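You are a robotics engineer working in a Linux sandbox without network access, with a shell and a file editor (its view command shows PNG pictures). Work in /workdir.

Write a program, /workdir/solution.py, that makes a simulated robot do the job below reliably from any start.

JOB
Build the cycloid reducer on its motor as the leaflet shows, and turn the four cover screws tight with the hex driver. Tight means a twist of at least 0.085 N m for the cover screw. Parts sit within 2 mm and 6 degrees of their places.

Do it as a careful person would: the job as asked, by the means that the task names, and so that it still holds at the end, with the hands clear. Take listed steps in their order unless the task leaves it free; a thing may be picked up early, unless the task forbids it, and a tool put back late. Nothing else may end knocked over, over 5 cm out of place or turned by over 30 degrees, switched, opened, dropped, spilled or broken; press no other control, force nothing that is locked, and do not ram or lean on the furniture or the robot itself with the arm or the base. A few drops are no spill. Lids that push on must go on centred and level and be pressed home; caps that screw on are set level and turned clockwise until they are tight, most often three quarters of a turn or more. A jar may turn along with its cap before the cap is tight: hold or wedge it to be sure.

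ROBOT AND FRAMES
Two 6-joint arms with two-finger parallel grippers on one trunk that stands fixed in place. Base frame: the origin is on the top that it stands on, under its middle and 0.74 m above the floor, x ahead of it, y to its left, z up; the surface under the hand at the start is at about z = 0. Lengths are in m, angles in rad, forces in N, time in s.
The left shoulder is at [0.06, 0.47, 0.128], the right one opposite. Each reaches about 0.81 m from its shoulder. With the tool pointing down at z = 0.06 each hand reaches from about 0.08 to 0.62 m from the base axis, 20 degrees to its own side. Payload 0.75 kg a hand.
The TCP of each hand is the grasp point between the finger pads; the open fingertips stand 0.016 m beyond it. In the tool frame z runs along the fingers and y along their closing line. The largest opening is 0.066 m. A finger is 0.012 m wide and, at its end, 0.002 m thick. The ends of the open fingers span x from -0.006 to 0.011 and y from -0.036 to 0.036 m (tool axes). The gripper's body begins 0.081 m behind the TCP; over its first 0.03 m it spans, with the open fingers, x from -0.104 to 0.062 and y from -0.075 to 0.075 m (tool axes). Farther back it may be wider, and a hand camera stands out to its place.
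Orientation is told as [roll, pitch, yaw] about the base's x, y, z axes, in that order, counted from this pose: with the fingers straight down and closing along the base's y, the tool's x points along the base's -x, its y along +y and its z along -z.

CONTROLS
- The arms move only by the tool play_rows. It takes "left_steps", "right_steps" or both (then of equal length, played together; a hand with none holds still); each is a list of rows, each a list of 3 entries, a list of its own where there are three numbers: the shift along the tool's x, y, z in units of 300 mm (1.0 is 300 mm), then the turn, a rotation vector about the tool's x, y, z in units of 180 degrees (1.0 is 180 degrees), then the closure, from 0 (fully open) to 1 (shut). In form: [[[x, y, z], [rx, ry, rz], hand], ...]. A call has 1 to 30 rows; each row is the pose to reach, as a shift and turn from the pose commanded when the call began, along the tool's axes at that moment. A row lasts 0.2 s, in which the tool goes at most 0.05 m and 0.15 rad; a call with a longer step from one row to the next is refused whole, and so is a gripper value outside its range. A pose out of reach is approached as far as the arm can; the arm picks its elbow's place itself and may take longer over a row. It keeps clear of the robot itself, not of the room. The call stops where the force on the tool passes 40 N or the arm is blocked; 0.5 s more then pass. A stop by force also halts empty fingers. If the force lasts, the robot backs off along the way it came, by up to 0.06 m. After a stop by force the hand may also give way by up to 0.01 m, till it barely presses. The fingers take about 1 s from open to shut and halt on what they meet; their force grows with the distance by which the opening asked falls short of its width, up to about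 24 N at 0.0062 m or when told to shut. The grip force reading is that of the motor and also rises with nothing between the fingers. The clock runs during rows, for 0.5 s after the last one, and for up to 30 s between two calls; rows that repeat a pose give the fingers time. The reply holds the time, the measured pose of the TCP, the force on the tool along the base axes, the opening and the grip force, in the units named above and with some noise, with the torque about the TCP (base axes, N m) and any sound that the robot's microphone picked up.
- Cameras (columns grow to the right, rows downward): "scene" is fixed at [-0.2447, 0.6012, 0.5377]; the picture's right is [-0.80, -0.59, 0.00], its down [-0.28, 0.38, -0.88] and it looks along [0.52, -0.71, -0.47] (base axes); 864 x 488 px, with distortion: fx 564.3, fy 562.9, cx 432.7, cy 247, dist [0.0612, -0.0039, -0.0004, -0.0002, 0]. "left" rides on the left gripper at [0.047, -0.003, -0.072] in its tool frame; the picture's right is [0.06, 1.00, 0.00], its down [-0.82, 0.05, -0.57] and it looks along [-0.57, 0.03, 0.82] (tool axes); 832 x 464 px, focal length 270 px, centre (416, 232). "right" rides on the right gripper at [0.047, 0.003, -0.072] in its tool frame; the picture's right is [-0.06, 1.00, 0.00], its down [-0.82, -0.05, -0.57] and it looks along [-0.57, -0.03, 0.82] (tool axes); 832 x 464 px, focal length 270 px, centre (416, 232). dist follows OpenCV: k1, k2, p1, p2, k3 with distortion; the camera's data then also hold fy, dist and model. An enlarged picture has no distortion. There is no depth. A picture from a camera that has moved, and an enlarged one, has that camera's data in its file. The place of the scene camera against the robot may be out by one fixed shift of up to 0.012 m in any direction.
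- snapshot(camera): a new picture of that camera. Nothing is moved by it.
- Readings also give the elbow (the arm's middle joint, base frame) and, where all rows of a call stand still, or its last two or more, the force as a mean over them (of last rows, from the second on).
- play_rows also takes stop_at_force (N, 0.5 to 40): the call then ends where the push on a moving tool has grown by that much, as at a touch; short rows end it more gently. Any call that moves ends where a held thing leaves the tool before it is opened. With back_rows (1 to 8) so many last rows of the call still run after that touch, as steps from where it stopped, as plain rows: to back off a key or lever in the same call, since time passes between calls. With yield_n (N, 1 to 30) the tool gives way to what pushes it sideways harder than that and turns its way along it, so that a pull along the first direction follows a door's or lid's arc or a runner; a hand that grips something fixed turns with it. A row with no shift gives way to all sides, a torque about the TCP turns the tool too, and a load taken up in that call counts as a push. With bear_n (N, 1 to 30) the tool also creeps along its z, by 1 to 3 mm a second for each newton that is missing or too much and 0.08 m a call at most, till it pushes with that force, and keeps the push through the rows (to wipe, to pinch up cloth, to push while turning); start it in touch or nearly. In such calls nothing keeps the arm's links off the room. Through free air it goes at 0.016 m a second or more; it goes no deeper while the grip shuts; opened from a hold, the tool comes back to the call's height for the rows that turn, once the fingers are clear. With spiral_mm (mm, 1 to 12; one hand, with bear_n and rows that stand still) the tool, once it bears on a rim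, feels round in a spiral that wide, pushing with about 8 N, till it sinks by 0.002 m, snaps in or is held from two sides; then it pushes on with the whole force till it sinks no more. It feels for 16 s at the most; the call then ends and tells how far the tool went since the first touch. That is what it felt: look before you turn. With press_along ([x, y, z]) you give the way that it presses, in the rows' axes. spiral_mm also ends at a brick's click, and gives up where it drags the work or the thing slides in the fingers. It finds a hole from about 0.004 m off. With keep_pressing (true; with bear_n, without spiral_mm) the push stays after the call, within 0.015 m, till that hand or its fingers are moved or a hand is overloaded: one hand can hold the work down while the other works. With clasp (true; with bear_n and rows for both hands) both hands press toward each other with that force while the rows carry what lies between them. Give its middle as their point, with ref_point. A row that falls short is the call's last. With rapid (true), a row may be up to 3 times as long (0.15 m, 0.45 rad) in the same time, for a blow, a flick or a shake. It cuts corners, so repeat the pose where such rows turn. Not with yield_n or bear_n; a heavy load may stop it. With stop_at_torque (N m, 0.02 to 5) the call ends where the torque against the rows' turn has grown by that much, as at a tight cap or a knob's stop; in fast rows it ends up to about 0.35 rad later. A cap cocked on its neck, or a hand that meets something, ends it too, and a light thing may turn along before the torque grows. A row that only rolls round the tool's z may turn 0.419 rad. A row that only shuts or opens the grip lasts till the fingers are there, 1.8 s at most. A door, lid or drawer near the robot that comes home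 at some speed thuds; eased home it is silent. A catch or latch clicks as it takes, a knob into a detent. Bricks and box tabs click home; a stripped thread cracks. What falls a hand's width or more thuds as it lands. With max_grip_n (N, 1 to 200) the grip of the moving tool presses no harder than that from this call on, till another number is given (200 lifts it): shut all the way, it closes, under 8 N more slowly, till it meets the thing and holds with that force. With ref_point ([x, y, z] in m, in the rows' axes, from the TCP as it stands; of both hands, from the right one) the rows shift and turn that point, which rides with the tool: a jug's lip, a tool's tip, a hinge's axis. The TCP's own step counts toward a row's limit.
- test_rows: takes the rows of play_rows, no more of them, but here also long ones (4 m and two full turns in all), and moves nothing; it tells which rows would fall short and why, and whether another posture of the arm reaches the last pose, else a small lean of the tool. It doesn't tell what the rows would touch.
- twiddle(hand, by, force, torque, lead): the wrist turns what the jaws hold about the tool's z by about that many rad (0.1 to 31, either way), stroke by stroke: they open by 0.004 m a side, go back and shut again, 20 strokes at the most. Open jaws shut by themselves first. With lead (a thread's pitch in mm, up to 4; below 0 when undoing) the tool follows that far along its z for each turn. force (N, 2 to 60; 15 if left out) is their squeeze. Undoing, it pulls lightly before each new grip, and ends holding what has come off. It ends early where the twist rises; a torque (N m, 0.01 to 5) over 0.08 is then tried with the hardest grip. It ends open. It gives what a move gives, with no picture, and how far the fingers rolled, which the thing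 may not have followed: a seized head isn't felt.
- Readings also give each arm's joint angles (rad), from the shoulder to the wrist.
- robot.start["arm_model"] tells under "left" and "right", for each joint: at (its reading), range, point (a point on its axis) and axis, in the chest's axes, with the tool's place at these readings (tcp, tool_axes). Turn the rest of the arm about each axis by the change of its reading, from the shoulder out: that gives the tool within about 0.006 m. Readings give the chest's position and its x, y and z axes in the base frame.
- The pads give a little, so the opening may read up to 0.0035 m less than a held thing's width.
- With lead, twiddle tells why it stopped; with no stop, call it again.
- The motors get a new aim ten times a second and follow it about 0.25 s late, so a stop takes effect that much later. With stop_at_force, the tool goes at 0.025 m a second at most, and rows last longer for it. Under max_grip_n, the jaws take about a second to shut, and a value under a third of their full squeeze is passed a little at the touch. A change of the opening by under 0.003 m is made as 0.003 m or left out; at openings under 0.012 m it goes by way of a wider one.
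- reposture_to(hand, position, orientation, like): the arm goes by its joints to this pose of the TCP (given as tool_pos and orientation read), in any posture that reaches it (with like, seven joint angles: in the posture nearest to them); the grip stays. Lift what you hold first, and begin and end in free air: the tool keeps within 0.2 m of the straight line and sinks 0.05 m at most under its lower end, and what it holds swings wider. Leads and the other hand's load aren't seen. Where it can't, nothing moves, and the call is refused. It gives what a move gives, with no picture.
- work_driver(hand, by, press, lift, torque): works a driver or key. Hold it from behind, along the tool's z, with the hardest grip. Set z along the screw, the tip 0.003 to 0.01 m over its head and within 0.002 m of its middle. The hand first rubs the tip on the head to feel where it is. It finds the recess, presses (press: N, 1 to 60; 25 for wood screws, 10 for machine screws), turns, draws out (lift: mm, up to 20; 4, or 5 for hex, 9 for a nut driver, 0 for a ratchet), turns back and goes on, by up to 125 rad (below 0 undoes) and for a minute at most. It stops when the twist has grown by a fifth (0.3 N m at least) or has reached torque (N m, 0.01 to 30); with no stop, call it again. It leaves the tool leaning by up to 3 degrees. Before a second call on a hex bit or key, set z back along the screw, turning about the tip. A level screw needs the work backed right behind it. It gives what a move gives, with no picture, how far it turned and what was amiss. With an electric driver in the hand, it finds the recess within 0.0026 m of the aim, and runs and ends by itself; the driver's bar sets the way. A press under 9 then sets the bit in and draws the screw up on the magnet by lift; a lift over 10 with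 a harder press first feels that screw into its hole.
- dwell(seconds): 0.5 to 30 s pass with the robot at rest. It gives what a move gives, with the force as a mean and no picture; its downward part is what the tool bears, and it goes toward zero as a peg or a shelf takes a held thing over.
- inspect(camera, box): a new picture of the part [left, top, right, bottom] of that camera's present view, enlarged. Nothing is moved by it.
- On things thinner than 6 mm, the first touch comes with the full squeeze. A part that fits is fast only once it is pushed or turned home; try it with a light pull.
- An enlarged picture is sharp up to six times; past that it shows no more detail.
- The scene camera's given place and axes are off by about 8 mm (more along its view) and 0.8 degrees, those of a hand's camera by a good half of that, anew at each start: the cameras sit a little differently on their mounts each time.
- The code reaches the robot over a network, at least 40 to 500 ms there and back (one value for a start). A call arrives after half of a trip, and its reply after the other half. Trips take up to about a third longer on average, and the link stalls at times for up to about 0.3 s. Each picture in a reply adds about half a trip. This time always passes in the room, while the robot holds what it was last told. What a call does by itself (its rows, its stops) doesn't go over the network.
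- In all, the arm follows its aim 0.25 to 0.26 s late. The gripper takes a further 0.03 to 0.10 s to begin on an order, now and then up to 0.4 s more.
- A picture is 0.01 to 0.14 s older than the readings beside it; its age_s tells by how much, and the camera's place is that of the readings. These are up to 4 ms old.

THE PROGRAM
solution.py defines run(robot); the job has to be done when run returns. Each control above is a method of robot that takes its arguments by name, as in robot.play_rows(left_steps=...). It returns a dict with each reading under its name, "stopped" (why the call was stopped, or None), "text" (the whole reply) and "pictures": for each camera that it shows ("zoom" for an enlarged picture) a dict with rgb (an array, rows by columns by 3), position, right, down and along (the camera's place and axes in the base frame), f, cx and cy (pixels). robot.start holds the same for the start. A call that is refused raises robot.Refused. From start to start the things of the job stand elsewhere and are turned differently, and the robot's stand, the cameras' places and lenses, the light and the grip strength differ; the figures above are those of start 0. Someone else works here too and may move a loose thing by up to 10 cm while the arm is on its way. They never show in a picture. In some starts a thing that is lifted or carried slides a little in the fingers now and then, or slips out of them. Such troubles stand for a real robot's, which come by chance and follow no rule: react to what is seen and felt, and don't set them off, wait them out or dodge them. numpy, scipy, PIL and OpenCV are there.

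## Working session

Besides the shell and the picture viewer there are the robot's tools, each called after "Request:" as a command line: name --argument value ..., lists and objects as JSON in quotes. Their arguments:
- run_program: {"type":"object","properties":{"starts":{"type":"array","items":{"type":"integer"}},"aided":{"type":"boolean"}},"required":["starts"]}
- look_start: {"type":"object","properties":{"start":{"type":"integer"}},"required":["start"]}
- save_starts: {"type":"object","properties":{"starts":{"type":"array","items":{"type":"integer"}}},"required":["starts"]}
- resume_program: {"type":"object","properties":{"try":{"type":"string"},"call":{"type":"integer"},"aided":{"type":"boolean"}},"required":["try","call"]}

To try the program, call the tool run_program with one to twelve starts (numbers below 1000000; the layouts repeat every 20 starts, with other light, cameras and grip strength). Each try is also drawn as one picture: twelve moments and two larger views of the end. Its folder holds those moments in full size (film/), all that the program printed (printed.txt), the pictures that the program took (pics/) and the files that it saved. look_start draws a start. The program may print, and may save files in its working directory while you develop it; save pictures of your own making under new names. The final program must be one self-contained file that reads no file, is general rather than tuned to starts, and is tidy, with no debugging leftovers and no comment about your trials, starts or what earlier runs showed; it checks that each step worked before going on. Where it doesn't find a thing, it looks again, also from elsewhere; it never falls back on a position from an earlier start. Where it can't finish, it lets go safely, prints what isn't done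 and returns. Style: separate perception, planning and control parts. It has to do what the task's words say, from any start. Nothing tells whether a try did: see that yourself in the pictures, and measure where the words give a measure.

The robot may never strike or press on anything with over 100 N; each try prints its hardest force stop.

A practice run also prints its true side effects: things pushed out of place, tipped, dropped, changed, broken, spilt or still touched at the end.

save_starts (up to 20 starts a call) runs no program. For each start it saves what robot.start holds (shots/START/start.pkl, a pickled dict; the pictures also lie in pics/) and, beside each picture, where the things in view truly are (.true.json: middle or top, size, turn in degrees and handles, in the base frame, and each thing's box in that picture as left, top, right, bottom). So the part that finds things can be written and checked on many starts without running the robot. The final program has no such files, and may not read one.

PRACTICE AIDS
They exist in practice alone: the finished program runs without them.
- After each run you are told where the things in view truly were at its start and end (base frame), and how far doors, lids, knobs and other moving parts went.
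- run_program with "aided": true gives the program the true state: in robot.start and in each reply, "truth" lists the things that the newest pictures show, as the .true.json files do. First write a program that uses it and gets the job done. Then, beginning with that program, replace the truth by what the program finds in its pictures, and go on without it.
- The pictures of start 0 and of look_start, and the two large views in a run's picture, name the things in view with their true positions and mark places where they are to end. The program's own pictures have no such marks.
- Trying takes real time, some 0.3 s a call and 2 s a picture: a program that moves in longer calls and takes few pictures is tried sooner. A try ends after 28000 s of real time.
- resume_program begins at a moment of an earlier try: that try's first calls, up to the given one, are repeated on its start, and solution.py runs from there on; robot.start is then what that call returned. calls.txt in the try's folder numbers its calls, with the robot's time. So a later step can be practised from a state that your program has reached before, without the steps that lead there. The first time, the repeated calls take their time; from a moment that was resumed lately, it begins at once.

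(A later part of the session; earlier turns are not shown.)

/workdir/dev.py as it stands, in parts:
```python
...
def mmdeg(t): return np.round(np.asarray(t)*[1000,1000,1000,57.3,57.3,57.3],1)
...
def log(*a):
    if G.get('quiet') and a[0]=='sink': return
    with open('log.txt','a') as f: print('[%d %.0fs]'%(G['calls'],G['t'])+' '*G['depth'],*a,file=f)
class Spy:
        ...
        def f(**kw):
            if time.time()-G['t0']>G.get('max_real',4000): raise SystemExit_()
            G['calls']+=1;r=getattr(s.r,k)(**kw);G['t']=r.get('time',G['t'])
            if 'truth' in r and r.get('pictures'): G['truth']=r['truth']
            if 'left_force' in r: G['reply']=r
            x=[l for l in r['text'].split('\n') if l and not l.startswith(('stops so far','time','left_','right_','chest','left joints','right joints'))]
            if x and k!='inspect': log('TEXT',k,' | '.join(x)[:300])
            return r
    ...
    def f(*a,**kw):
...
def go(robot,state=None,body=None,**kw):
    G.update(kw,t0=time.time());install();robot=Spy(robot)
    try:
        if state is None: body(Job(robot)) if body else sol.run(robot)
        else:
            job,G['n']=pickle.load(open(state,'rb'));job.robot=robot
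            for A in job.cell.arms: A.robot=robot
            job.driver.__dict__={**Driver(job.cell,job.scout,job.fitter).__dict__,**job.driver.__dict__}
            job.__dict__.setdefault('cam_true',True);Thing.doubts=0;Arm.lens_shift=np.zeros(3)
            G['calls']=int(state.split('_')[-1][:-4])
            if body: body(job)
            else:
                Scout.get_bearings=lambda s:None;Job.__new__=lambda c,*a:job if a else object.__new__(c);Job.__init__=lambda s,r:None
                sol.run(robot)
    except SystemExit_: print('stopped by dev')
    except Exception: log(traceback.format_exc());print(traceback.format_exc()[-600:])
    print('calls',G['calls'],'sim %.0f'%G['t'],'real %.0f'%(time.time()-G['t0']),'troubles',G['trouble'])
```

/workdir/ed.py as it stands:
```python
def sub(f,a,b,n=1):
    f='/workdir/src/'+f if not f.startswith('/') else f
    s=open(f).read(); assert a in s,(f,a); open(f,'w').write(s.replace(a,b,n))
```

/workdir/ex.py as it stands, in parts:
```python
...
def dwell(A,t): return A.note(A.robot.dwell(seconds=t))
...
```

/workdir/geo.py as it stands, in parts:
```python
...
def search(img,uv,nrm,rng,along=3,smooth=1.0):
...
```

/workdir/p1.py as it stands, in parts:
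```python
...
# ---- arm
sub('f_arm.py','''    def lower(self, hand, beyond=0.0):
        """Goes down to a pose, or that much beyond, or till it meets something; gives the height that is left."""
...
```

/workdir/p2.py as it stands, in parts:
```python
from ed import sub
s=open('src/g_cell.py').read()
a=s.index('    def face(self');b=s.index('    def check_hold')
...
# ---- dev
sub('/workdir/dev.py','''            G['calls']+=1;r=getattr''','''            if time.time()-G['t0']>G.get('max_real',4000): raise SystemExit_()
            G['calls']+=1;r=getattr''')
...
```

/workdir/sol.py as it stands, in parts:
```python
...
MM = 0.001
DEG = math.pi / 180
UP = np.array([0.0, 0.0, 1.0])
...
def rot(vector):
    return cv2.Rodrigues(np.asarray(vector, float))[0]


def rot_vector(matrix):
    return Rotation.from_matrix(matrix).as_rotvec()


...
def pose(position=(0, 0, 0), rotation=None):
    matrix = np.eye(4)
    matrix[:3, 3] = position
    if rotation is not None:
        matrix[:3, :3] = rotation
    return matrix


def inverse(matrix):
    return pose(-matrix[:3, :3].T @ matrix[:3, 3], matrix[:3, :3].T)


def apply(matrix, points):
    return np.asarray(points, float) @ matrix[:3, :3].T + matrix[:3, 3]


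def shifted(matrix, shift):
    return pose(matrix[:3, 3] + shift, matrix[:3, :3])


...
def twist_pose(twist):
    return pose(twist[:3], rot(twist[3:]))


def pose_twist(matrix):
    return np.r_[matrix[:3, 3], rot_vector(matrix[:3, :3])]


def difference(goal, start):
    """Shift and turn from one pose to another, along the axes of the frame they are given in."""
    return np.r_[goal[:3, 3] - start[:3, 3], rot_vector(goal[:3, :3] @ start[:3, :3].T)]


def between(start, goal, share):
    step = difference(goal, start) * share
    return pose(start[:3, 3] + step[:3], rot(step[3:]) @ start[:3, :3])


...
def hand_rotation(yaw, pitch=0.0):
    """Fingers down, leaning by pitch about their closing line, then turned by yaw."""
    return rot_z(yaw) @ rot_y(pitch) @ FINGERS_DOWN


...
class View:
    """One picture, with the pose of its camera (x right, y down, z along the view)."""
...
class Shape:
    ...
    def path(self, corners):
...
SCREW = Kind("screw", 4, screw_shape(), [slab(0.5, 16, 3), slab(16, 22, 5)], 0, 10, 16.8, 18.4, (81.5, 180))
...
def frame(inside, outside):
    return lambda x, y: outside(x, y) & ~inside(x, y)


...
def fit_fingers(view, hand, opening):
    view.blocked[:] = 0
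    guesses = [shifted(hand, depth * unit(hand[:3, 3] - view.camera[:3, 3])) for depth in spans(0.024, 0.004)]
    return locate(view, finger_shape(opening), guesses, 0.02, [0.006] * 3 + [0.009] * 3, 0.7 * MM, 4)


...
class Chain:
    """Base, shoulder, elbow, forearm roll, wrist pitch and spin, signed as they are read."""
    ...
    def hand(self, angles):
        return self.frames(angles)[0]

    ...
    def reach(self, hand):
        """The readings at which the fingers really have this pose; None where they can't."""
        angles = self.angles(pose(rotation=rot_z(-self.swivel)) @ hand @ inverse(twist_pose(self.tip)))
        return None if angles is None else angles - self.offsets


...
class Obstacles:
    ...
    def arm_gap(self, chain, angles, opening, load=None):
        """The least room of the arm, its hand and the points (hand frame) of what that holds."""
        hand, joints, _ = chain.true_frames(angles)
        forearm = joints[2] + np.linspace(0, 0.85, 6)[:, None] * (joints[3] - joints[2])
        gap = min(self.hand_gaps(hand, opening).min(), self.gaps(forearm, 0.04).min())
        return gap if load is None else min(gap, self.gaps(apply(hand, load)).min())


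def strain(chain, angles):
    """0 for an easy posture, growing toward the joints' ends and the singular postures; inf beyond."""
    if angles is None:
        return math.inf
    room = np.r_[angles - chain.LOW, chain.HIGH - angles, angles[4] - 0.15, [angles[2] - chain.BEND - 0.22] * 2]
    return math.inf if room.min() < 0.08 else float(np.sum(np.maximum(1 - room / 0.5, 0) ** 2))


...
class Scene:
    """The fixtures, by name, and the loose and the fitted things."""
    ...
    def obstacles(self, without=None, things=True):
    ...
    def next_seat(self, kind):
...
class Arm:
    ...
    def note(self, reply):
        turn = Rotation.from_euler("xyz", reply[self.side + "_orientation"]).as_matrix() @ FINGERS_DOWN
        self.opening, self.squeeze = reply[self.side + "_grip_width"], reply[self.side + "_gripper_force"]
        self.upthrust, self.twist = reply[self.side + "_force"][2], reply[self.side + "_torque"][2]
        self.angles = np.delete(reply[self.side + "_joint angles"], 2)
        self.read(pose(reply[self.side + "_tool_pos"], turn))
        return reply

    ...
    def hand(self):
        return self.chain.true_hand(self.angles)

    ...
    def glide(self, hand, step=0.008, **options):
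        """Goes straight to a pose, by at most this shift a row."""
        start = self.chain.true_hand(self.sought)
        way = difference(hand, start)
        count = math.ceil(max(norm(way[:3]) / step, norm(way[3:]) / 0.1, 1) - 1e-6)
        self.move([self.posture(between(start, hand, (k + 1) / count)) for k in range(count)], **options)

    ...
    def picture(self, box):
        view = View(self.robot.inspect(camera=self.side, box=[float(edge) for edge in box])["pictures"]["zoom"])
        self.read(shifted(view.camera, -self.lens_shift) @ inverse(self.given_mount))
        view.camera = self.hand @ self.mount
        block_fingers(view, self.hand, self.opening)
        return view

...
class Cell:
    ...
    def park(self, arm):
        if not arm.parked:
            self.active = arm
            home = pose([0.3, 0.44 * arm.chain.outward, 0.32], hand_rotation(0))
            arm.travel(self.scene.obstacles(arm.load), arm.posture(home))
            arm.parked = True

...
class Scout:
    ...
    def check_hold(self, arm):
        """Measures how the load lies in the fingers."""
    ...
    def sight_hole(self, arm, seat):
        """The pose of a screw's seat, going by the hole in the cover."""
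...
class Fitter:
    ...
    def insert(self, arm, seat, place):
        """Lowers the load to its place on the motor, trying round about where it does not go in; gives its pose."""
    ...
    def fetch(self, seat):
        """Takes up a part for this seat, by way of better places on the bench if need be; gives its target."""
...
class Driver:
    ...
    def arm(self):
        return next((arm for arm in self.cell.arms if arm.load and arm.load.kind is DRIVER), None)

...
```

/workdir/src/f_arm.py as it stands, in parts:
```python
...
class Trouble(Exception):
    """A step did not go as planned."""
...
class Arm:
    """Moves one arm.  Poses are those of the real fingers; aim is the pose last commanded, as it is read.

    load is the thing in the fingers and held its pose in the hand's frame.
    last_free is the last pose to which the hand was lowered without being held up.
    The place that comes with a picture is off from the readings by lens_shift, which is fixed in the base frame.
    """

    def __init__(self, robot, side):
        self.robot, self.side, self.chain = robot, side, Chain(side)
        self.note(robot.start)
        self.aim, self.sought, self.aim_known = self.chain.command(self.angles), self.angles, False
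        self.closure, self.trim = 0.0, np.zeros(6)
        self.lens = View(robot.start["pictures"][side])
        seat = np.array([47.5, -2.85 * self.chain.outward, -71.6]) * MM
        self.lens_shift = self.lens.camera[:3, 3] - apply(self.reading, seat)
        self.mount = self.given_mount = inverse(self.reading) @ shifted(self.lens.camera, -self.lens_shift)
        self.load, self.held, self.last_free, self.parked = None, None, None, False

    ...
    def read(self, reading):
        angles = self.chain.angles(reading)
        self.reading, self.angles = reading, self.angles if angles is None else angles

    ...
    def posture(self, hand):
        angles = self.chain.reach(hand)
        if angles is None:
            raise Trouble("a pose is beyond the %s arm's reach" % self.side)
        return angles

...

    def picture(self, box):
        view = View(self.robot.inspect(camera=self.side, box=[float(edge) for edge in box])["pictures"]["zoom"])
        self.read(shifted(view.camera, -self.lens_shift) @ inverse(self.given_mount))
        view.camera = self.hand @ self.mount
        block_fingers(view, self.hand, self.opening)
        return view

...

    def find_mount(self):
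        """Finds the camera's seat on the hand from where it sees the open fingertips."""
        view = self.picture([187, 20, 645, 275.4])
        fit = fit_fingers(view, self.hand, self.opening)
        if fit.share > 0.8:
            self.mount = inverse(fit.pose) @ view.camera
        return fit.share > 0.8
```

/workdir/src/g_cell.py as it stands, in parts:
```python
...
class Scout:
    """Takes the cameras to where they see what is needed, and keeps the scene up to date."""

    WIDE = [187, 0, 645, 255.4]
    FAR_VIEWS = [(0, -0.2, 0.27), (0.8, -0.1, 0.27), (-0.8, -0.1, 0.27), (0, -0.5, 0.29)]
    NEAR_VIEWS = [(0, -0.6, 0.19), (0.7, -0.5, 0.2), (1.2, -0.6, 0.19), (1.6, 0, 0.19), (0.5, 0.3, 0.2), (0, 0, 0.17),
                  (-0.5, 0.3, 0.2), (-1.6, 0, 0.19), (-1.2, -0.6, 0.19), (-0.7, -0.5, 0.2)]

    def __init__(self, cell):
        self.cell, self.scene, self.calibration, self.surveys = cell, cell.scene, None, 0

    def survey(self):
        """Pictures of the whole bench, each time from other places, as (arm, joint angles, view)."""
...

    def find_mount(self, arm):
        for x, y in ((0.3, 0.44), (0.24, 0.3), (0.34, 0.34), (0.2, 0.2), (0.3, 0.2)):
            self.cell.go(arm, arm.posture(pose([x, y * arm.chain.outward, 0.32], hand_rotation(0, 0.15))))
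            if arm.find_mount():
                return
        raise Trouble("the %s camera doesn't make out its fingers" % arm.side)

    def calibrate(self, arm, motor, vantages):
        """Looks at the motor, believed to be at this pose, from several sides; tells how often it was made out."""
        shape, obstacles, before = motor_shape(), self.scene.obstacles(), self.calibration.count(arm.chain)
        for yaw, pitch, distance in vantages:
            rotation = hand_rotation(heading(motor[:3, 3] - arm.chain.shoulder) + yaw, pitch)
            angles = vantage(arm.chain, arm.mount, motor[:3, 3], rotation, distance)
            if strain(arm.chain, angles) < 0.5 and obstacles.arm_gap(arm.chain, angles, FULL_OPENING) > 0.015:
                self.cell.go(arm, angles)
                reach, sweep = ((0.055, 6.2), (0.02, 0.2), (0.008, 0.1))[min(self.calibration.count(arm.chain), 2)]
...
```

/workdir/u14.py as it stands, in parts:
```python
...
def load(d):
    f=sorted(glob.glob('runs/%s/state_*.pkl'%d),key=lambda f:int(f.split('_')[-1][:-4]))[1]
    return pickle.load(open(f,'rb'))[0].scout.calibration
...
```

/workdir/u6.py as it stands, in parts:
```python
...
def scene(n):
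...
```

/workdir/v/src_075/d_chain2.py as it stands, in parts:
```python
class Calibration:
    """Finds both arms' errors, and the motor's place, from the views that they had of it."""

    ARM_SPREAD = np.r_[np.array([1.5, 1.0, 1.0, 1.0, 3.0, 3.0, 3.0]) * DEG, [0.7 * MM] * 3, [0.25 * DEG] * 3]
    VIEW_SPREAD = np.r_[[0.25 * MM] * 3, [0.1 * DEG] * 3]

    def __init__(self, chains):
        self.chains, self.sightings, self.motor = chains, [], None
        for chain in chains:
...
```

```bash
cd /workdir && python3 - <<'EOF'
from dev import *
import glob
np.set_printoptions(precision=2)
for d in sorted(glob.glob('runs/07[57]_start*')):
    job,_=pickle.load(open(d+'/state_0.pkl','rb'))
    print(d,*[ (A.lens_shift*1000,A.given_mount[:3,3]*1000) for A in job.cell.arms])
EOF
ls runs/079_start181 runs/079_start181/pics | head -30; tail -5 runs/079_start181/calls.txt | cut -c1-300
```

```text
runs/075_start162 (array([-0.76,  0.9 , -0.44]), array([ 47.5 ,  -2.85, -71.6 ])) (array([ 0.9 , -0.68, -0.73]), array([ 47.5 ,   2.85, -71.6 ]))
runs/075_start164 (array([-0.4 , -1.42, -0.13]), array([ 47.5 ,  -2.85, -71.6 ])) (array([-0.37,  0.67, -0.48]), array([ 47.5 ,   2.85, -71.6 ]))
runs/075_start167 (array([ 0.36,  1.64, -0.89]), array([ 47.5 ,  -2.85, -71.6 ])) (array([ 0.37, -1.06, -0.97]), array([ 47.5 ,   2.85, -71.6 ]))
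runs/075_start169 (array([-0.98,  1.23, -0.79]), array([ 47.5 ,  -2.85, -71.6 ])) (array([ 0.87, -0.61, -0.78]), array([ 47.5 ,   2.85, -71.6 ]))
runs/075_start170 (array([ 1.73, -0.68, -0.87]), array([ 47.5 ,  -2.85, -71.6 ])) (array([-0.78, -0.01, -1.1 ]), array([ 47.5 ,   2.85, -71.6 ]))
runs/075_start171 (array([ 0.17,  0.91, -0.7 ]), array([ 47.5 ,  -2.85, -71.6 ])) (array([ 0.07, -0.66, -0.37]), array([ 47.5 ,   2.85, -71.6 ]))
runs/075_start173 (array([ 0.37,  1.08, -0.59]), array([ 47.5 ,  -2.85, -71.6 ])) (array([ 0.16, -1.06, -0.88]), array([ 47.5 ,   2.85, -71.6 ]))
runs/075_start174 (array([-0.78, -0.47, -0.79]), array([ 47.5 ,  -2.85, -71.6 ])) (array([ 0.43,  0.18, -0.57]), array([ 47.5 ,   2.85, -71.6 ]))
runs/077_start175 (array([ 0.44,  1.31, -0.93]), array([ 47.5 ,  -2.85, -71.6 ])) (array([ 0.23, -0.92, -0.87]), array([ 47.5 ,   2.85, -71.6 ]))
runs/077_start177 (array([ 0.92,  0.43, -0.49]), array([ 47.5 ,  -2.85, -71.6 ])) (array([-0.48, -0.67, -0.58]), array([ 47.5 ,   2.85, -71.6 ]))
runs/077_start178 (array([ 0.87,  1.42, -0.78]), array([ 47.5 ,  -2.85, -71.6 ])) (array([-0.27, -1.08, -0.78]), array([ 47.5 ,   2.85, -71.6 ]))
runs/077_start179 (array([ 1.31, -0.49, -0.69]), array([ 47.5 ,  -2.85, -71.6 ])) (array([-0.93,  0.03, -0.49]), array([ 47.5 ,   2.85, -71.6 ]))
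runs/077_start180 (array([-0.78,  1.05, -0.38]), array([ 47.5 ,  -2.85, -71.6 ])) (array([ 0.3 , -0.39, -0.53]), array([ 47.5 ,   2.85, -71.6 ]))
runs/077_start181 (array([-0.8 ,  0.73, -0.81]), array([ 47.5 ,  -2.85, -71.6 ])) (array([-0.62, -0.35, -1.57]), array([ 47.5 ,   2.85, -71.6 ]))
runs/077_start185 (array([ 1.01, -0.51, -1.09]), array([ 47.5 ,  -2.85, -71.6 ])) (array([-0.58,  0.13, -0.51]), array([ 47.5 ,   2.85, -71.6 ]))
runs/077_start196 (array([-0.64,  1.03, -0.69]), array([ 47.5 ,  -2.85, -71.6 ])) (array([ 0.7 , -0.52, -0.82]), array([ 47.5 ,   2.85, -71.6 ]))
runs/079_start181:
calls.txt
film
film.png
fits
log.txt
pics
printed.txt
solution.py

runs/079_start181/pics:
576_zoom.json
576_zoom.png
579_zoom.json
579_zoom.png
582_zoom.json
582_zoom.png
595_zoom.json
595_zoom.png
596_zoom.json
596_zoom.png
597_zoom.json
597_zoom.png
598_zoom.json
598_zoom.png
600_zoom.json
600_zoom.png
601_zoom.json
601_zoom.png
602_zoom.json
602 967.2 s play_rows
603 968.5 s play_rows
604 969.8 s play_rows
605 970.3 s inspect
606 972.2 s play_rows
```

```bash
cd /workdir && cat > solution.py <<'EOF'
import sys; sys.path.insert(0,'/workdir'); import dev
from dev import *
def body(job):
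    seat=job.scene.next_seat(SCREW);arm,place=job.fitter.fetch(seat);sc=job.scout
    def cmp(tag):
        r=arm.note(arm.robot.dwell(seconds=.5));a=arm.reading;q=np.delete(r['right_joint angles'],2);h=arm.hand;arm.picture([0,0,400,223])
        log('CMP',tag,'pic-read',mmdeg(difference(arm.reading,a)),'fk-read',mmdeg(difference(arm.chain.hand(q),a)),'true hand',mmdeg(difference(arm.hand,h)))
    cmp('hover')
    sc.check_hold(arm);target=sc.sight_hole(arm,place);hand=target@inverse(arm.held)
    np.set_printoptions(precision=4);log(place,target,arm.held,hand,arm.hand)
    arm.glide(shifted(hand,.028*UP),.003);cmp('28');log(arm.hand,arm.hand@arm.held)
def run(robot): dev.go(robot,'/workdir/runs/077_start181/state_523.pkl',body,max_real=2400)
EOF
```

```text
(no output)
```

Request:
resume_program --try "077_start181" --call 523

```text
start 181: the program ran to its end; ended at 922 s after 25 calls; force stops 0; side effects: cy screw1 is still touched; picture: runs/080_start181/film.png
truly, at the start (base frame, m): ring roller middle [0.106, 0.341, 0.008], turned -65.0 degrees; ring roller middle [0.3, 0.196, 0.008], turned 143.0 degrees; ring roller middle [0.121, 0.119, 0.008], turned 72.0 degrees; ring roller middle [0.175, 0.146, 0.008], turned -127.0 degrees; ring roller middle [0.389, 0.178, 0.008], turned 81.0 degrees; ring roller middle [0.285, -0.041, 0.008], turned -165.0 degrees; ring roller middle [0.39, 0.3, 0.008], turned 36.0 degrees; eccentric cam middle [0.129, 0.072, 0.009], turned 150.0 degrees; cycloid disc middle [0.037, 0.204, 0.009], turned -173.0 degrees; output flange middle [0.221, 0.356, 0.025], turned 56.0 degrees; output bearing middle [0.353, -0.18, 0.006], turned 85.0 degrees; reducer cover middle [0.37, -0.313, 0.01],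 turned -113.0 degrees; cover screw middle [0.093, -0.04, 0.004], turned -166.0 degrees; cover screw middle [0.196, -0.077, 0.004], turned -14.0 degrees; cover screw middle [0.171, -0.219, 0.004], turned -72.0 degrees; cover screw middle [0.378, 0.037, 0.004], turned 63.0 degrees
truly, at the end (base frame, m): ring roller middle [0.235, 0.043, 0.068], turned 12.0 degrees; ring roller middle [0.305, 0.042, 0.068], turned 131.0 degrees; ring roller middle [0.251, 0.11, 0.068], turned 87.0 degrees; ring roller middle [0.289, 0.11, 0.068], turned -113.0 degrees; ring roller middle [0.27, 0.026, 0.068], turned 61.0 degrees; ring roller middle [0.227, 0.08, 0.068], turned -166.0 degrees; ring roller middle [0.313, 0.08, 0.068], turned 4.0 degrees; cycloid disc middle [0.27, 0.068, 0.069], turned -150.0 degrees; output flange middle [0.27, 0.07, 0.086], turned 29.0 degrees; output bearing middle [0.27, 0.07, 0.088], turned 115.0 degrees; reducer cover middle [0.27, 0.069, 0.096], turned -90.0 degrees; cover screw middle [0.324, 0.018, 0.122], turned -154.0 degrees; cover screw middle [0.378, 0.037, 0.004], turned 63.0 degrees; stubby hex driver middle [0.235, -0.155, 0.067], turned -90.0 degrees; leaflet middle [0.519, 0.064, 0.133], turned -91.0 degrees
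calls 548 sim 921 real 40 troubles 0
```

```bash
cd /workdir && sed -n '7,$p' runs/080_start181/log.txt | cut -c1-200
```

```text
[542 915s] CMP hover pic-read [ 2.9  0.4  1.3  0.1 -0.2  0.1] fk-read [-0.4  0.1 -0.4 -0.1 -0.   0.1] true hand [ 2.9  0.4  1.3  0.1 -0.2  0.1]
[543 915s] 089_held_screw 0.75/241 [-0.6 -0.2 -2.5 -1.  -0.6 -0.1]  0.2s
[544 915s] 090_assembly 0.69/208 [ 1.1  0.2 -0.4 -0.1  0.3 -0.4]  0.4s
[545 915s] 091_hole 0.67/70 [ 0.9  0.2  0.   0.  -0.   0. ]  0.0s
[545 915s] [[-0.2588 -0.9659  0.      0.052 ]
 [ 0.9659 -0.2588  0.      0.052 ]
 [ 0.      0.      1.      0.023 ]
 [ 0.      0.      0.      1.    ]] [[ 0.969  -0.247   0.0057  0.3309]
 [ 0.2469  0.969   0.0019  0.0159]
 [-0.006  -0.0004  1.      0.0824]
 [ 0.      0.      0.      1.    ]] [[ 0.6534 -0.0176  0.7568 -0.0129]
 [-0.0033 -0.9998 -0.0204  0.0003]
 [ 0.757   0.0109 -0.6533  0.0283]
 [ 0.      0.      0.      1.    ]] [[ 0.6419  0.2436  0.7271  0.3185]
 [ 0.1457 -0.9697  0.1962  0.0126]
 [ 0.7529 -0.02   -0.6579  0.1108]
 [ 0.      0.      0.      1.    ]] [[ 0.626   0.2519  0.738   0.3175]
 [ 0.1621 -0.9678  0.1928  0.0133]
 [ 0.7628 -0.001  -0.6466  0.1441]
 [ 0.      0.      0.      1.    ]]
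[548 921s] CMP 28 pic-read [ 3.   0.4  1.3  0.1 -0.2  0.2] fk-read [-0.1  0.  -0.1 -0.1  0.   0.1] true hand [ 3.   0.4  1.3  0.1 -0.2  0.2]
[548 921s] [[ 0.6395  0.2435  0.7292  0.3205]
 [ 0.1447 -0.9697  0.1969  0.013 ]
 [ 0.755  -0.0204 -0.6554  0.1389]
 [ 0.      0.      0.      1.    ]] [[ 0.9691 -0.2468  0.0026  0.333 ]
 [ 0.2468  0.9691  0.0007  0.0164]
 [-0.0027 -0.      1.      0.1106]
 [ 0.      0.      0.      1.    ]]
```

```bash
cd /workdir && cat > solution.py <<'EOF'
import sys; sys.path.insert(0,'/workdir'); import dev
from dev import *
def body(job):
    rng=np.random.default_rng(1);out=[];R=job.robot
    print(list(R.inspect(camera='right',box=[0,0,400,223]).keys()),list(R.snapshot(camera='right').keys()))
    for arm in job.cell.arms:
        rows=[(arm.reading,arm.lens.camera,arm.angles)]
        job.cell.park(job.cell.arms[arm is job.cell.arms[0]])
        while len(rows)<15:
            H=pose([rng.uniform(.15,.36),rng.uniform(-.05,.3)*arm.chain.outward,rng.uniform(.27,.33)],hand_rotation(rng.uniform(-3,3),rng.uniform(-.9,.5)))
            q=arm.chain.reach(H)
            if strain(arm.chain,q)>.5: continue
            try: job.cell.go(arm,q)
            except Trouble: continue
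            arm.note(R.dwell(seconds=4));a=arm.reading;q=arm.angles
            c=View(R.inspect(camera=arm.side,box=[0,0,400,223])['pictures']['zoom']).camera
            arm.note(R.dwell(seconds=.5));rows.append((between(a,arm.reading,.5),c,q))
        out.append(rows)
    pickle.dump(out,open('pairs.pkl','wb'))
def run(robot): dev.go(robot,None,body,max_real=900)
EOF
```

```text
(no output)
```

Request:
run_program --starts '[181,185]'

```text
start 181: the program ran to its end; ended at 325 s after 122 calls; force stops 0; side effects: none; picture: runs/081_start181/film.png
truly, at the start (base frame, m): ring roller middle [0.106, 0.341, 0.008], turned -65.0 degrees; ring roller middle [0.3, 0.196, 0.008], turned 143.0 degrees; ring roller middle [0.121, 0.119, 0.008], turned 72.0 degrees; ring roller middle [0.175, 0.146, 0.008], turned -127.0 degrees; ring roller middle [0.389, 0.178, 0.008], turned 81.0 degrees; ring roller middle [0.285, -0.041, 0.008], turned -165.0 degrees; ring roller middle [0.39, 0.3, 0.008], turned 36.0 degrees; eccentric cam middle [0.129, 0.072, 0.009], turned 150.0 degrees; cycloid disc middle [0.037, 0.204, 0.009], turned -173.0 degrees; output flange middle [0.221, 0.356, 0.025], turned 56.0 degrees; output bearing middle [0.353, -0.18, 0.006], turned 85.0 degrees; reducer cover middle [0.37, -0.313, 0.01], turned -113.0 degrees; cover screw middle [0.093, -0.04, 0.004], turned -166.0 degrees; cover screw middle [0.196, -0.077, 0.004], turned -14.0 degrees; cover screw middle [0.171, -0.219, 0.004], turned -72.0 degrees; cover screw middle [0.378, 0.037, 0.004], turned 63.0 degrees
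truly, at the end (base frame, m): ring roller middle [0.106, 0.341, 0.008], turned -65.0 degrees; ring roller middle [0.3, 0.196, 0.008], turned 143.0 degrees; ring roller middle [0.121, 0.119, 0.008], turned 72.0 degrees; ring roller middle [0.175, 0.146, 0.008], turned -127.0 degrees; ring roller middle [0.389, 0.178, 0.008], turned 81.0 degrees; ring roller middle [0.39, 0.3, 0.008], turned 36.0 degrees; eccentric cam middle [0.129, 0.072, 0.009], turned 150.0 degrees; cycloid disc middle [0.037, 0.204, 0.009], turned -173.0 degrees; output flange middle [0.221, 0.356, 0.025], turned 56.0 degrees; output bearing middle [0.353, -0.18, 0.006], turned 85.0 degrees; reducer cover middle [0.37, -0.313, 0.01], turned -113.0 degrees; cover screw middle [0.093, -0.04, 0.004], turned -166.0 degrees; cover screw middle [0.196, -0.077, 0.004], turned -14.0 degrees; cover screw middle [0.378, 0.037, 0.004], turned 63.0 degrees; stubby hex driver middle [0.235, -0.155, 0.067], turned -90.0 degrees; leaflet middle [0.519, 0.064, 0.133], turned -91.0 degrees
['stopped', 'text', '2.08 times; it has an f, cx and cy of its own', 'pictures'] ['stopped', 'text', 'taken', 'pictures']
calls 122 sim 325 real 219 troubles 0

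start 185: the program ran to its end; ended at 293 s after 122 calls; force stops 0; side effects: none; picture: runs/081_start185/film.png
truly, at the start (base frame, m): ring roller middle [0.321, 0.233, 0.008], turned 16.0 degrees; ring roller middle [0.159, 0.034, 0.008], turned -74.0 degrees; ring roller middle [0.414, 0.276, 0.008], turned -128.0 degrees; ring roller middle [0.094, 0.27, 0.008], turned -47.0 degrees; ring roller middle [0.526, 0.3, 0.008], turned -159.0 degrees; ring roller middle [0.37, -0.173, 0.008], turned -106.0 degrees; ring roller middle [0.187, 0.229, 0.008], turned -39.0 degrees; eccentric cam middle [0.475, -0.112, 0.009], turned 21.0 degrees; cycloid disc middle [0.306, 0.147, 0.009], turned -134.0 degrees; output flange middle [0.419, 0.125, 0.025], turned 80.0 degrees; output bearing middle [0.404, -0.263, 0.006], turned 171.0 degrees; reducer cover middle [0.505, -0.452, 0.01], turned -21.0 degrees; cover screw middle [0.157, -0.08, 0.004], turned -146.0 degrees; cover screw middle [0.416, -0.169, 0.004], turned -49.0 degrees; cover screw middle [0.258, 0.056, 0.004], turned 34.0 degrees; cover screw middle [0.236, -0.1, 0.004], turned -67.0 degrees
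truly, at the end (base frame, m): ring roller middle [0.321, 0.233, 0.008], turned 16.0 degrees; ring roller middle [0.159, 0.034, 0.008], turned -74.0 degrees; ring roller middle [0.414, 0.276, 0.008], turned -128.0 degrees; ring roller middle [0.094, 0.27, 0.008], turned -47.0 degrees; ring roller middle [0.526, 0.3, 0.008], turned -159.0 degrees; ring roller middle [0.37, -0.173, 0.008], turned -106.0 degrees; ring roller middle [0.187, 0.229, 0.008], turned -39.0 degrees; eccentric cam middle [0.475, -0.112, 0.009], turned 21.0 degrees; cycloid disc middle [0.306, 0.147, 0.009], turned -134.0 degrees; output flange middle [0.419, 0.125, 0.025], turned 80.0 degrees; output bearing middle [0.404, -0.263, 0.006], turned 171.0 degrees; reducer cover middle [0.505, -0.452, 0.01], turned -21.0 degrees; cover screw middle [0.157, -0.08, 0.004], turned -146.0 degrees; cover screw middle [0.416, -0.169, 0.004], turned -49.0 degrees; cover screw middle [0.258, 0.056, 0.004], turned 34.0 degrees; cover screw middle [0.236, -0.1, 0.004], turned -67.0 degrees
['stopped', 'text', '2.08 times; it has an f, cx and cy of its own', 'pictures'] ['stopped', 'text', 'taken', 'pictures']
calls 122 sim 293 real 194 troubles 0
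```

```bash
cd /workdir && cat > u70.py <<'EOF'
from dev import *
np.set_printoptions(precision=2)
for s in (181,185):
    out=pickle.load(open('runs/081_start%d/pairs.pkl'%s,'rb'))
    for side,rows in zip('LR',out):
        A=np.vstack([np.hstack([r[:3,:3],np.eye(3)]) for r,c,q in rows[1:]]);b=np.concatenate([c[:3,3]-r[:3,3] for r,c,q in rows[1:]])
        x=np.linalg.lstsq(A,b,rcond=None)[0];res=(b-A@x).reshape(-1,3)*1000
        r,c,q=rows[0];r0=(c[:3,3]-r[:3,3]-r[:3,:3]@x[:3]-x[3:])*1000
        print(s,side,'mount',x[:3]*1000,'shift',x[3:]*1000,'rms',res.std(0),'start resid',r0)
        Rs=[r[:3,:3].T@c[:3,:3] for r,c,q in rows];print('   rot dev',np.array([rot_vector(R@Rs[1].T)/DEG for R in Rs]).std(0),rot_vector(Rs[0]@Rs[1].T)/DEG, rot_vector(Rs[1])/DEG)
        if s==181 and side=='R':
            for (r,c,q),e in zip(rows[1:],res): print('    ',q,e,inverse(r)[:3]@c[:,3]*1000)
EOF
python3 u70.py
```

```text
181 L mount [ 47.54  -2.81 -71.62] shift [-0.63  0.89 -0.63] rms [0.13 0.12 0.17] start resid [-0.12 -0.19 -0.19]
   rot dev [0.09 0.11 0.04] [-0.08  0.03  0.02] [-28.2  -26.59  83.57]
181 R mount [ 48.8    2.86 -70.64] shift [ 0.44 -0.49 -0.63] rms [0.13 0.14 0.15] start resid [  1.44 -30.37   4.65]
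   rot dev [0.08 0.13 0.05] [-0.17  0.25  0.16] [-26.74 -28.54  90.09]
     [ 0.63  0.32  1.2   0.88  1.78 -1.68] [ 0.05 -0.08 -0.11] [ 49.84   2.98 -70.75]
     [ 0.8  -0.42  1.79  0.05  1.75 -1.29] [0.04 0.14 0.03] [ 49.38   2.62 -70.07]
     [ 0.52 -0.2   1.81  0.8   1.15 -1.23] [0.01 0.03 0.23] [ 49.4    2.4  -70.73]
     [ 0.68 -0.09  1.58  0.47  1.37 -1.05] [-0.02  0.02  0.11] [ 49.51   2.51 -70.46]
     [ 0.95 -0.53  1.82  0.1   1.73 -0.67] [-0.29  0.02  0.22] [ 49.34   2.75 -70.31]
     [ 1.6 -0.6  2.1 -0.7  1.6  1.5] [0.1  0.11 0.13] [ 48.72   2.44 -69.92]
     [ 1.42  0.04  1.35 -0.43  1.84 -1.41] [-0.11  0.04 -0.11] [ 48.93   3.15 -69.76]
     [ 1.48 -0.07  1.59 -0.42  1.29  0.93] [ 0.26 -0.18  0.11] [ 48.89   1.91 -70.09]
     [ 1.23  0.35  0.93 -0.    1.87 -0.21] [ 0.02 -0.11  0.1 ] [ 49.34   2.32 -70.11]
     [ 1.18  0.24  1.18 -0.05  1.04  0.07] [-0.11  0.17 -0.14] [ 49.4    2.42 -70.13]
     [ 0.95 -0.37  1.77 -0.16  1.55 -2.47] [-0.05  0.23  0.01] [ 48.94   3.22 -69.96]
     [ 1.33  0.27  0.94  0.08  1.51 -0.18] [-0.1  -0.29 -0.24] [ 49.86   2.48 -70.17]
     [ 1.14  0.05  1.33  0.28  1.61 -1.08] [ 0.15 -0.14 -0.27] [ 49.9    2.79 -70.04]
     [ 1.39  0.13  1.37 -0.61  1.01  0.85] [ 0.05  0.05 -0.07] [ 49.27   2.21 -70.11]
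185 L mount [ 47.53  -2.88 -71.6 ] shift [ 1.07 -0.74 -0.68] rms [0.14 0.14 0.11] start resid [-0.04  0.26 -0.41]
   rot dev [0.06 0.05 0.03] [-0.03 -0.06  0.04] [-28.05 -26.54  83.63]
185 R mount [ 47.5    2.88 -71.53] shift [-0.79  0.25 -0.62] rms [0.14 0.14 0.19] start resid [  0.83 -31.45   4.56]
   rot dev [0.04 0.1  0.04] [-0.06  0.31 -0.08] [-26.81 -28.54  90.18]
```

```bash
cd /workdir && cat > u70.py <<'EOF'
from dev import *
from scipy.optimize import least_squares
np.set_printoptions(precision=2)
for s in (181,185):
    out=pickle.load(open('runs/081_start%d/pairs.pkl'%s,'rb'))
    for side,rows in zip('LR',out):
        rows=rows[1:];X0=inverse(rows[0][0])@rows[0][1];ch=Chain('left' if side=='L' else 'right')
        def show(tag,f,n):
            r=least_squares(lambda x:np.concatenate([difference(c,f(x,a,q))*[1e3,1e3,1e3,200,200,200] for a,c,q in rows]),np.zeros(n))
            print(s,side,tag,'rms',r.fun.reshape(-1,6).std(0)*[1,1,1,.286,.286,.286],'X',(X0@twist_pose(r.x[:6]))[:3,3]*1e3,'par',r.x[6:]*1e3)
        show('shift',lambda x,a,q:pose(x[6:])@a@X0@twist_pose(x[:6]),9)
        show('rigid',lambda x,a,q:twist_pose(x[6:])@a@X0@twist_pose(x[:6]),12)
        show('apart',lambda x,a,q:(lambda c:pose(c[:3,3]+x[6:9],rot(x[9:])@c[:3,:3]))(a@X0@twist_pose(x[:6])),12)
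        show('joint',lambda x,a,q:ch.hand(q+x[6:])@X0@twist_pose(x[:6]),12)
EOF
python3 u70.py; python3 -c "
import pickle
d=pickle.load(open('shots/1/start.pkl','rb'));print(d.keys());print(d['arm_model']['right']);print(d['text'])"
```

```text
181 L shift rms [0.13 0.12 0.17 0.05 0.05 0.03] X [ 47.54  -2.81 -71.62] par [-0.63  0.89 -0.63]
181 L rigid rms [0.14 0.11 0.21 0.03 0.03 0.03] X [ 47.5   -2.85 -71.71] par [ 0.23  1.27 -1.4   0.97 -2.45 -0.14]
181 L apart rms [0.13 0.12 0.17 0.03 0.02 0.03] X [ 47.54  -2.81 -71.62] par [-0.63  0.89 -0.63  1.22 -2.67 -1.11]
181 L joint rms [0.21 0.26 0.32 0.04 0.03 0.05] X [ 45.76  13.48 -71.54] par [  1.19  -3.62   6.11  -2.4   -1.89 345.65]
181 R shift rms [0.13 0.14 0.15 0.06 0.05 0.05] X [ 48.8    2.86 -70.64] par [ 0.44 -0.49 -0.63]
181 R rigid rms [0.12 0.13 0.24 0.02 0.04 0.03] X [ 48.84   2.86 -70.66] par [ 1.12 -0.3  -0.99  0.52 -2.05  0.06]
181 R apart rms [0.13 0.14 0.15 0.02 0.03 0.03] X [ 48.8    2.86 -70.64] par [ 0.44 -0.49 -0.63  1.2  -2.46 -0.21]
181 R joint rms [0.22 0.15 0.27 0.04 0.05 0.05] X [ 47.93  10.86 -70.27] par [  -0.74   -1.37    2.16   -1.53   -2.1  -167.21]
185 L shift rms [0.14 0.14 0.11 0.04 0.03 0.04] X [ 47.53  -2.88 -71.6 ] par [ 1.07 -0.74 -0.68]
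185 L rigid rms [0.13 0.14 0.12 0.03 0.03 0.04] X [ 47.52  -2.9  -71.61] par [ 1.29 -0.56 -0.89  0.26 -0.73 -0.35]
185 L apart rms [0.14 0.14 0.11 0.03 0.03 0.04] X [ 47.53  -2.88 -71.6 ] par [ 1.07 -0.74 -0.68  0.31 -0.77 -0.22]
185 L joint rms [0.18 0.2  0.32 0.05 0.03 0.05] X [ 44.79 -16.11 -71.24] par [  -1.15    3.07   -2.4    -0.8    -1.1  -285.45]
185 R shift rms [0.14 0.14 0.19 0.04 0.03 0.04] X [ 47.5    2.88 -71.53] par [-0.79  0.25 -0.62]
185 R rigid rms [0.15 0.12 0.18 0.03 0.03 0.03] X [ 47.54   2.86 -71.48] par [-0.5   0.27 -0.76 -0.24 -0.72 -0.4 ]
185 R apart rms [0.14 0.14 0.19 0.03 0.03 0.03] X [ 47.5    2.88 -71.53] par [-0.79  0.25 -0.62  0.22 -0.79 -0.78]
185 R joint rms [0.26 0.22 0.21 0.06 0.06 0.06] X [ 47.49  -3.1  -71.5 ] par [  1.7   -0.21   2.06  -0.28  -1.27 131.43]
dict_keys(['stopped', 'text', 'time', 'left_tool_pos', 'left_orientation', 'left_force', 'left_torque', 'left_grip_width', 'left_gripper_force', 'left_joint angles', 'left_elbow', 'right_tool_pos', 'right_orientation', 'right_force', 'right_torque', 'right_grip_width', 'right_gripper_force', 'right_joint angles', 'right_elbow', 'chest position', 'chest axes', 'pictures', 'arm_model'])
{'at': [0.00175, -0.33423, 0.0, 1.5865, 0.0, 1.90101, 0.00157], 'range': [[-3.05433, 3.05433], [-1.81514, 1.22173], [0.0, 0.0], [0.03491, 3.10669], [-3.05433, 3.05433], [-1.8326, 2.19911], [-3.05433, 3.05433]], 'point': [[0.06, -0.47, -0.048], [0.06, -0.47, 0.0], [0.06, -0.47, 0.0], [0.0178, -0.4701, 0.303], [0.2078, -0.4697, 0.3656], [0.3028, -0.4696, 0.3969], [0.3015, -0.4696, 0.2922]], 'axis': [[0.0, 0.0, 1.0], [-0.0017, 1.0, 0.0], [0.0, 0.0, 0.0], [-0.0017, 1.0, 0.0], [0.9497, 0.0016, 0.3131], [-0.0017, 1.0, -0.0001], [-0.0117, -0.0001, -0.9999]], 'slides': [False, False, False, False, False, False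, False], 'tcp': [0.3005, -0.4696, 0.1972], 'tool_axes': [[-0.9999, 0.0006, 0.0109], [0.0006, 1.0, -0.0001], [-0.0109, -0.0001, -0.9999]]}
time: 0.0
left_tool_pos: [0.2893, 0.4356, 0.3009]
left_orientation: [0.005, 0.012, 0.002]
left_force: [0.5, 0.1, -0.3]
left_torque: [0.0, -0.04, 0.01]
left_grip_width: 0.066
left_gripper_force: 0.2
left_joint angles: [0.152, -0.382, 0.0, 1.71, -0.003, 1.827, 0.152]
left_elbow: [0.0041, 0.4793, 0.429]
right_tool_pos: [0.3006, -0.4697, 0.3248]
right_orientation: [0.0, 0.01, 0.0]
right_force: [0.8, -0.3, 0.1]
right_torque: [0.01, -0.02, 0.0]
right_grip_width: 0.066
right_gripper_force: 0.0
right_joint angles: [0.002, -0.333, 0.0, 1.587, 0.0, 1.901, 0.002]
right_elbow: [0.0181, -0.47, 0.431]
chest position: [0.0, 0.0, 0.1279]
chest axes: [[1.0, 0.0, 0.0], [0.0, 1.0, 0.0], [0.0, 0.0, 1.0]]
```

```bash
cd /workdir && cp -r src v/src_081 && python3 - <<'EOF'
from dev import *
import itertools
np.set_printoptions(precision=2)
ch=Chain('right');ob=Scene().obstacles();C=[]
for yaw in np.arange(-2.8,2.9,.4):
  for p in (-.8,-.5,-.2,.15,.5,.8):
    H=pose([.3,-.42,.32],hand_rotation(yaw,p));q=ch.reach(H)
    if strain(ch,q)<.15 and ob.arm_gap(ch,q,.066)>.03: C.append((round(yaw,1),p,q))
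print([(float(c[0]),c[1]) for c in C])
def cov(L):
    A=np.vstack([np.hstack([hand_rotation(y,p),np.eye(3)]) for y,p in L]);return np.sqrt(np.diag(np.linalg.inv(A.T@A)))*.14
for L in ([(0,.15),(0,-.8),(1.6,-.5),(2.4,.5),(-1.6,-.5),(-2.4,.5)],[(0,.15),(1.2,-.7),(2.4,.7),(0,-.8),(-1.2,-.7),(-2.4,.7)],[(2.4,.7),(1.2,-.7),(0,-.8),(-1.2,-.7),(-2.4,.7),(0,.15)]):
    print(cov(L),[round(strain(ch,ch.reach(pose([.3,-.42,.32],hand_rotation(y,p)))),2) for y,p in L])
EOF
```

```text
[(-2.4, 0.15), (-2.4, 0.5), (-2.4, 0.8), (-2.0, 0.15), (-2.0, 0.5), (-2.0, 0.8), (-1.6, 0.15), (-1.6, 0.5), (-1.6, 0.8), (-1.2, -0.5), (-1.2, -0.2), (-0.8, -0.8), (-0.8, -0.5), (-0.8, -0.2), (-0.4, -0.8), (-0.4, -0.5), (-0.4, -0.2), (-0.0, -0.8), (-0.0, -0.5), (-0.0, -0.2), (0.4, -0.8), (0.4, -0.5), (0.4, -0.2), (0.8, -0.8), (0.8, -0.5), (0.8, -0.2), (1.2, -0.8), (1.2, -0.5), (1.2, -0.2), (1.6, -0.5), (1.6, -0.2), (2.0, 0.15), (2.0, 0.5), (2.0, 0.8), (2.4, 0.15), (2.4, 0.5), (2.4, 0.8), (2.8, 0.15), (2.8, 0.5), (2.8, 0.8)]
[0.06 0.06 0.13 0.06 0.06 0.12] [0.37, 0.0, 0.11, 0.0, 0.41, 0.0]
[0.06 0.06 0.11 0.07 0.06 0.11] [0.37, 0.0, 0.0, 0.0, 0.16, 0.0]
[0.06 0.06 0.11 0.07 0.06 0.11] [0.0, 0.0, 0.0, 0.16, 0.0, 0.37]
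```

```bash
cd /workdir && python3 - <<'EOF'
from ed import sub
sub('f_arm.py','''    The place that comes with a picture is off from the readings by lens_shift, which is fixed in the base frame.
''','''    The camera truly sits at mount; the place that comes with a picture goes with the readings as given_lens tells.
''')
sub('f_arm.py','''        seat = np.array([47.5, -2.85 * self.chain.outward, -71.6]) * MM
        self.lens_shift = self.lens.camera[:3, 3] - apply(self.reading, seat)
        self.mount = self.given_mount = inverse(self.reading) @ shifted(self.lens.camera, -self.lens_shift)
''','''        self.mount, self.given_lens = inverse(self.reading) @ self.lens.camera, None
''')
sub('f_arm.py','''    def picture(self, box):
        view = View(self.robot.inspect(camera=self.side, box=[float(edge) for edge in box])["pictures"]["zoom"])
        self.read(shifted(view.camera, -self.lens_shift) @ inverse(self.given_mount))
''','''    def inspect(self, box):
        return View(self.robot.inspect(camera=self.side, box=[float(edge) for edge in box])["pictures"]["zoom"])

    def picture(self, box):
        """A view, placed where the camera truly is, with the fingers left out."""
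        view = self.inspect(box)
        self.read(self.given_lens.reading(view.camera))
''')
s=open('src/f_arm.py').read();i=s.index('\n    def find_mount');open('src/f_arm.py','w').write(s[:i]+'\n\n')
sub('g_cell.py','''    def find_mount(self, arm):
        for x, y in ((0.3, 0.44), (0.24, 0.3), (0.34, 0.34), (0.2, 0.2), (0.3, 0.2)):
            self.cell.go(arm, arm.posture(pose([x, y * arm.chain.outward, 0.32], hand_rotation(0, 0.15))))
            if arm.find_mount():
                return
        raise Trouble("the %s camera doesn't make out its fingers" % arm.side)
''','''    def find_mount(self, arm):
        """Turns the open hand about, and finds the camera's seat on it from where it sees the fingertips."""
        pairs, offs = [], []
        for yaw, pitch in self.HAND_TURNS:
            self.cell.go(arm, arm.posture(pose([0.3, 0.42 * arm.chain.outward, 0.32], hand_rotation(yaw, pitch))))
            arm.note(arm.robot.dwell(seconds=3))
            view = arm.inspect(self.FINGERTIPS)
            pairs.append((arm.reading, view.camera))
            fit = fit_fingers(view, view.camera @ inverse(arm.mount), arm.opening)
            if fit.share > 0.8:
                offs.append(pose_twist(inverse(fit.pose) @ view.camera @ inverse(arm.mount)))
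        if not offs:
            raise Trouble("the %s camera doesn't make out its fingers" % arm.side)
        arm.mount, arm.given_lens = twist_pose(np.median(offs, 0)) @ arm.mount, GivenLens(pairs)
''')
sub('g_cell.py','''    WIDE = [187, 0, 645, 255.4]
''','''    WIDE, FINGERTIPS = [187, 0, 645, 255.4], [187, 20, 645, 275.4]
    HAND_TURNS = [(2.4, 0.7), (1.2, -0.7), (0, -0.8), (-1.2, -0.7), (-2.4, 0.7), (-1.4, 0.1), (0, 0.15)]
''')
sub('d_chain2.py','''class Calibration:''','''class GivenLens:
    """How the place that comes with a hand's pictures goes with the readings, from pairs of both taken at rest.

    The two differ by a seat, which is fixed in the hand, and by a shift and a turn, which are fixed in the base frame.
    """

    def __init__(self, pairs):
        seat = inverse(pairs[0][0]) @ pairs[0][1]
        rows = np.vstack([np.hstack([reading[:3, :3], np.eye(3)]) for reading, _ in pairs])
        gaps = np.vstack([difference(camera, reading @ seat).reshape(2, 3).T for reading, camera in pairs])
        (shift, turn), (self.shift, self.turn) = (part.T for part in np.split(np.linalg.lstsq(rows, gaps)[0], 2))
        self.seat = pose(seat[:3, 3] + shift, rot(turn) @ seat[:3, :3])

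    def reading(self, camera):
        return pose(camera[:3, 3] - self.shift, rot(-self.turn) @ camera[:3, :3]) @ inverse(self.seat)


class Calibration:''')
sub('/workdir/dev.py',"Thing.doubts=0;Arm.lens_shift=np.zeros(3)","""Thing.doubts=0
            for A in job.cell.arms:
                if 'given_lens' not in A.__dict__:
                    A.given_lens=L=object.__new__(GivenLens);L.seat,L.shift,L.turn=A.given_mount,A.__dict__.get('lens_shift',np.zeros(3)),np.zeros(3)""")
EOF
python3 build.py; python3 -c "
from dev import *
print(np.__version__)
np.set_printoptions(precision=2)
for s in (181,185):
  for rows in pickle.load(open('runs/081_start%d/pairs.pkl'%s,'rb')):
    L=GivenLens([(a,c) for a,c,q in rows[1:8]]);print(L.seat[:3,3]*1e3,L.shift*1e3,L.turn*1e3,np.array([difference(L.reading(c),a) for a,c,q in rows[8:]]).std(0)*1e3)
"; tail -c 300 src/f_arm.py | cat -A | tail -5; head -c 200 src/g_cell.py
```

```text
2.3.5
[ 47.52  -2.82 -71.7 ] [-0.59  0.9  -0.78] [ 1.2  -2.7  -1.13] [0.16 0.12 0.15 0.27 0.41 0.37]
[ 48.68   2.96 -70.79] [ 0.51 -0.47 -0.72] [ 1.22 -2.42 -0.33] [0.13 0.22 0.14 0.37 0.66 0.58]
[ 47.46  -2.92 -71.84] [ 1.14 -0.66 -0.85] [ 0.5  -0.9  -0.23] [0.17 0.1  0.08 0.71 0.44 0.72]
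[ 47.51   2.93 -71.49] [-0.75  0.25 -0.45] [ 0.36 -0.99 -1.58] [0.15 0.14 0.19 0.62 0.71 0.52]
        half = size / 2 / np.clip(size[1] / 2 * local[2] ** 2 / norm(local) / radius / self.lens.f, 1, 6)$
        middle = np.clip(self.lens.pixels(local), half, size - half)$
        return self.picture([*(middle - half), *(middle + half)])$
$
$
# ======================================================================================
# Control: both arms in the scene, and going to look at things
# ==============================================
```

```bash
cd /workdir && python3 - <<'EOF'
import glob,re
seen=set()
for f in sorted(glob.glob('runs/0[4-7]*_start*/log.txt')):
    L=open(f).read().split('\n');take=None;nt=0;out=[]
    for i,l in enumerate(L):
        if re.search(r' take (left|right)',l): take=l;nt+=1
        if ('left the tool' in l and 'TEXT' in l) or 'thud' in l:
            out.append('     take#%d %s || %s'%(nt,re.sub(r'\s+',' ',take or '')[:70],re.sub(r'\s+',' ',l)[:24]+('thud' if 'thud' in l else '')))
    full=L and L[0].startswith(('[1 ','[2 ','[3 ','[4 ','[5 ','[6 '))
    if full or out: print(f.split('/')[1],'takes',nt,'' if full else '(resumed)');print('\n'.join(out)) if out else 0
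EOF
```

```text
040_start0 takes 3 
040_start5 takes 3 
042_start0 takes 14 
042_start1 takes 13 
042_start3 takes 12 
042_start5 takes 13 
043_start1 takes 1 
043_start3 takes 1 
043_start5 takes 1 
044_start16 takes 27 
044_start2 takes 30 
044_start4 takes 19 
044_start7 takes 12 
063_start120 takes 23 
063_start121 takes 0 
063_start123 takes 21 
063_start125 takes 19 
063_start126 takes 17 
063_start128 takes 11 
063_start129 takes 20 
063_start130 takes 0 
063_start135 takes 0 
063_start136 takes 16 
     take#15 [658 930s] take left screw at [359. 228. 5.] lean 40 cost 0.0 || [706 988s] TEXT play_rowthud
063_start137 takes 11 
063_start138 takes 21 
064_start121 takes 10 
064_start123 takes 9 
064_start125 takes 10 
064_start126 takes 12 
064_start128 takes 11 
064_start129 takes 11 
064_start136 takes 8 
064_start137 takes 2 
073_start140 takes 18 
073_start141 takes 18 
073_start143 takes 20 
073_start145 takes 0 
073_start146 takes 23 
073_start148 takes 21 
073_start152 takes 17 
073_start156 takes 23 
075_start164 takes 22 (resumed)
     take#13 [530 912s] take right cover at [ 307. -417. 11.] lean 0 cost 0.0 || [544 938s] TEXT play_rowthud
075_start169 takes 13 (resumed)
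     take#11 [447 650s] take left flange at [301. 231. 25.] lean 24 cost 0.3 || [463 671s] TEXT play_row
     take#12 [496 716s] take left flange at [295. 230. 25.] lean 25 cost 0.3 || [512 740s] TEXT play_row
     take#13 [544 785s] take left flange at [294. 230. 25.] lean 24 cost 0.3 || [561 810s] TEXT play_row
076_start169 takes 3 (resumed)
     take#1 [447 650s] take left flange at [301. 231. 25.] lean 24 cost 0.3 || [468 673s] TEXT play_row
077_start178 takes 21 (resumed)
     take#10 [459 644s] take left flange at [356. 177. 25.] lean 24 cost 0.3 || [475 665s] TEXT play_row
077_start196 takes 8 (resumed)
     take#5 [221 340s] take left roller at [282. 283. 8.] lean 0 cost 0.0 || [235 362s] TEXT play_row
```

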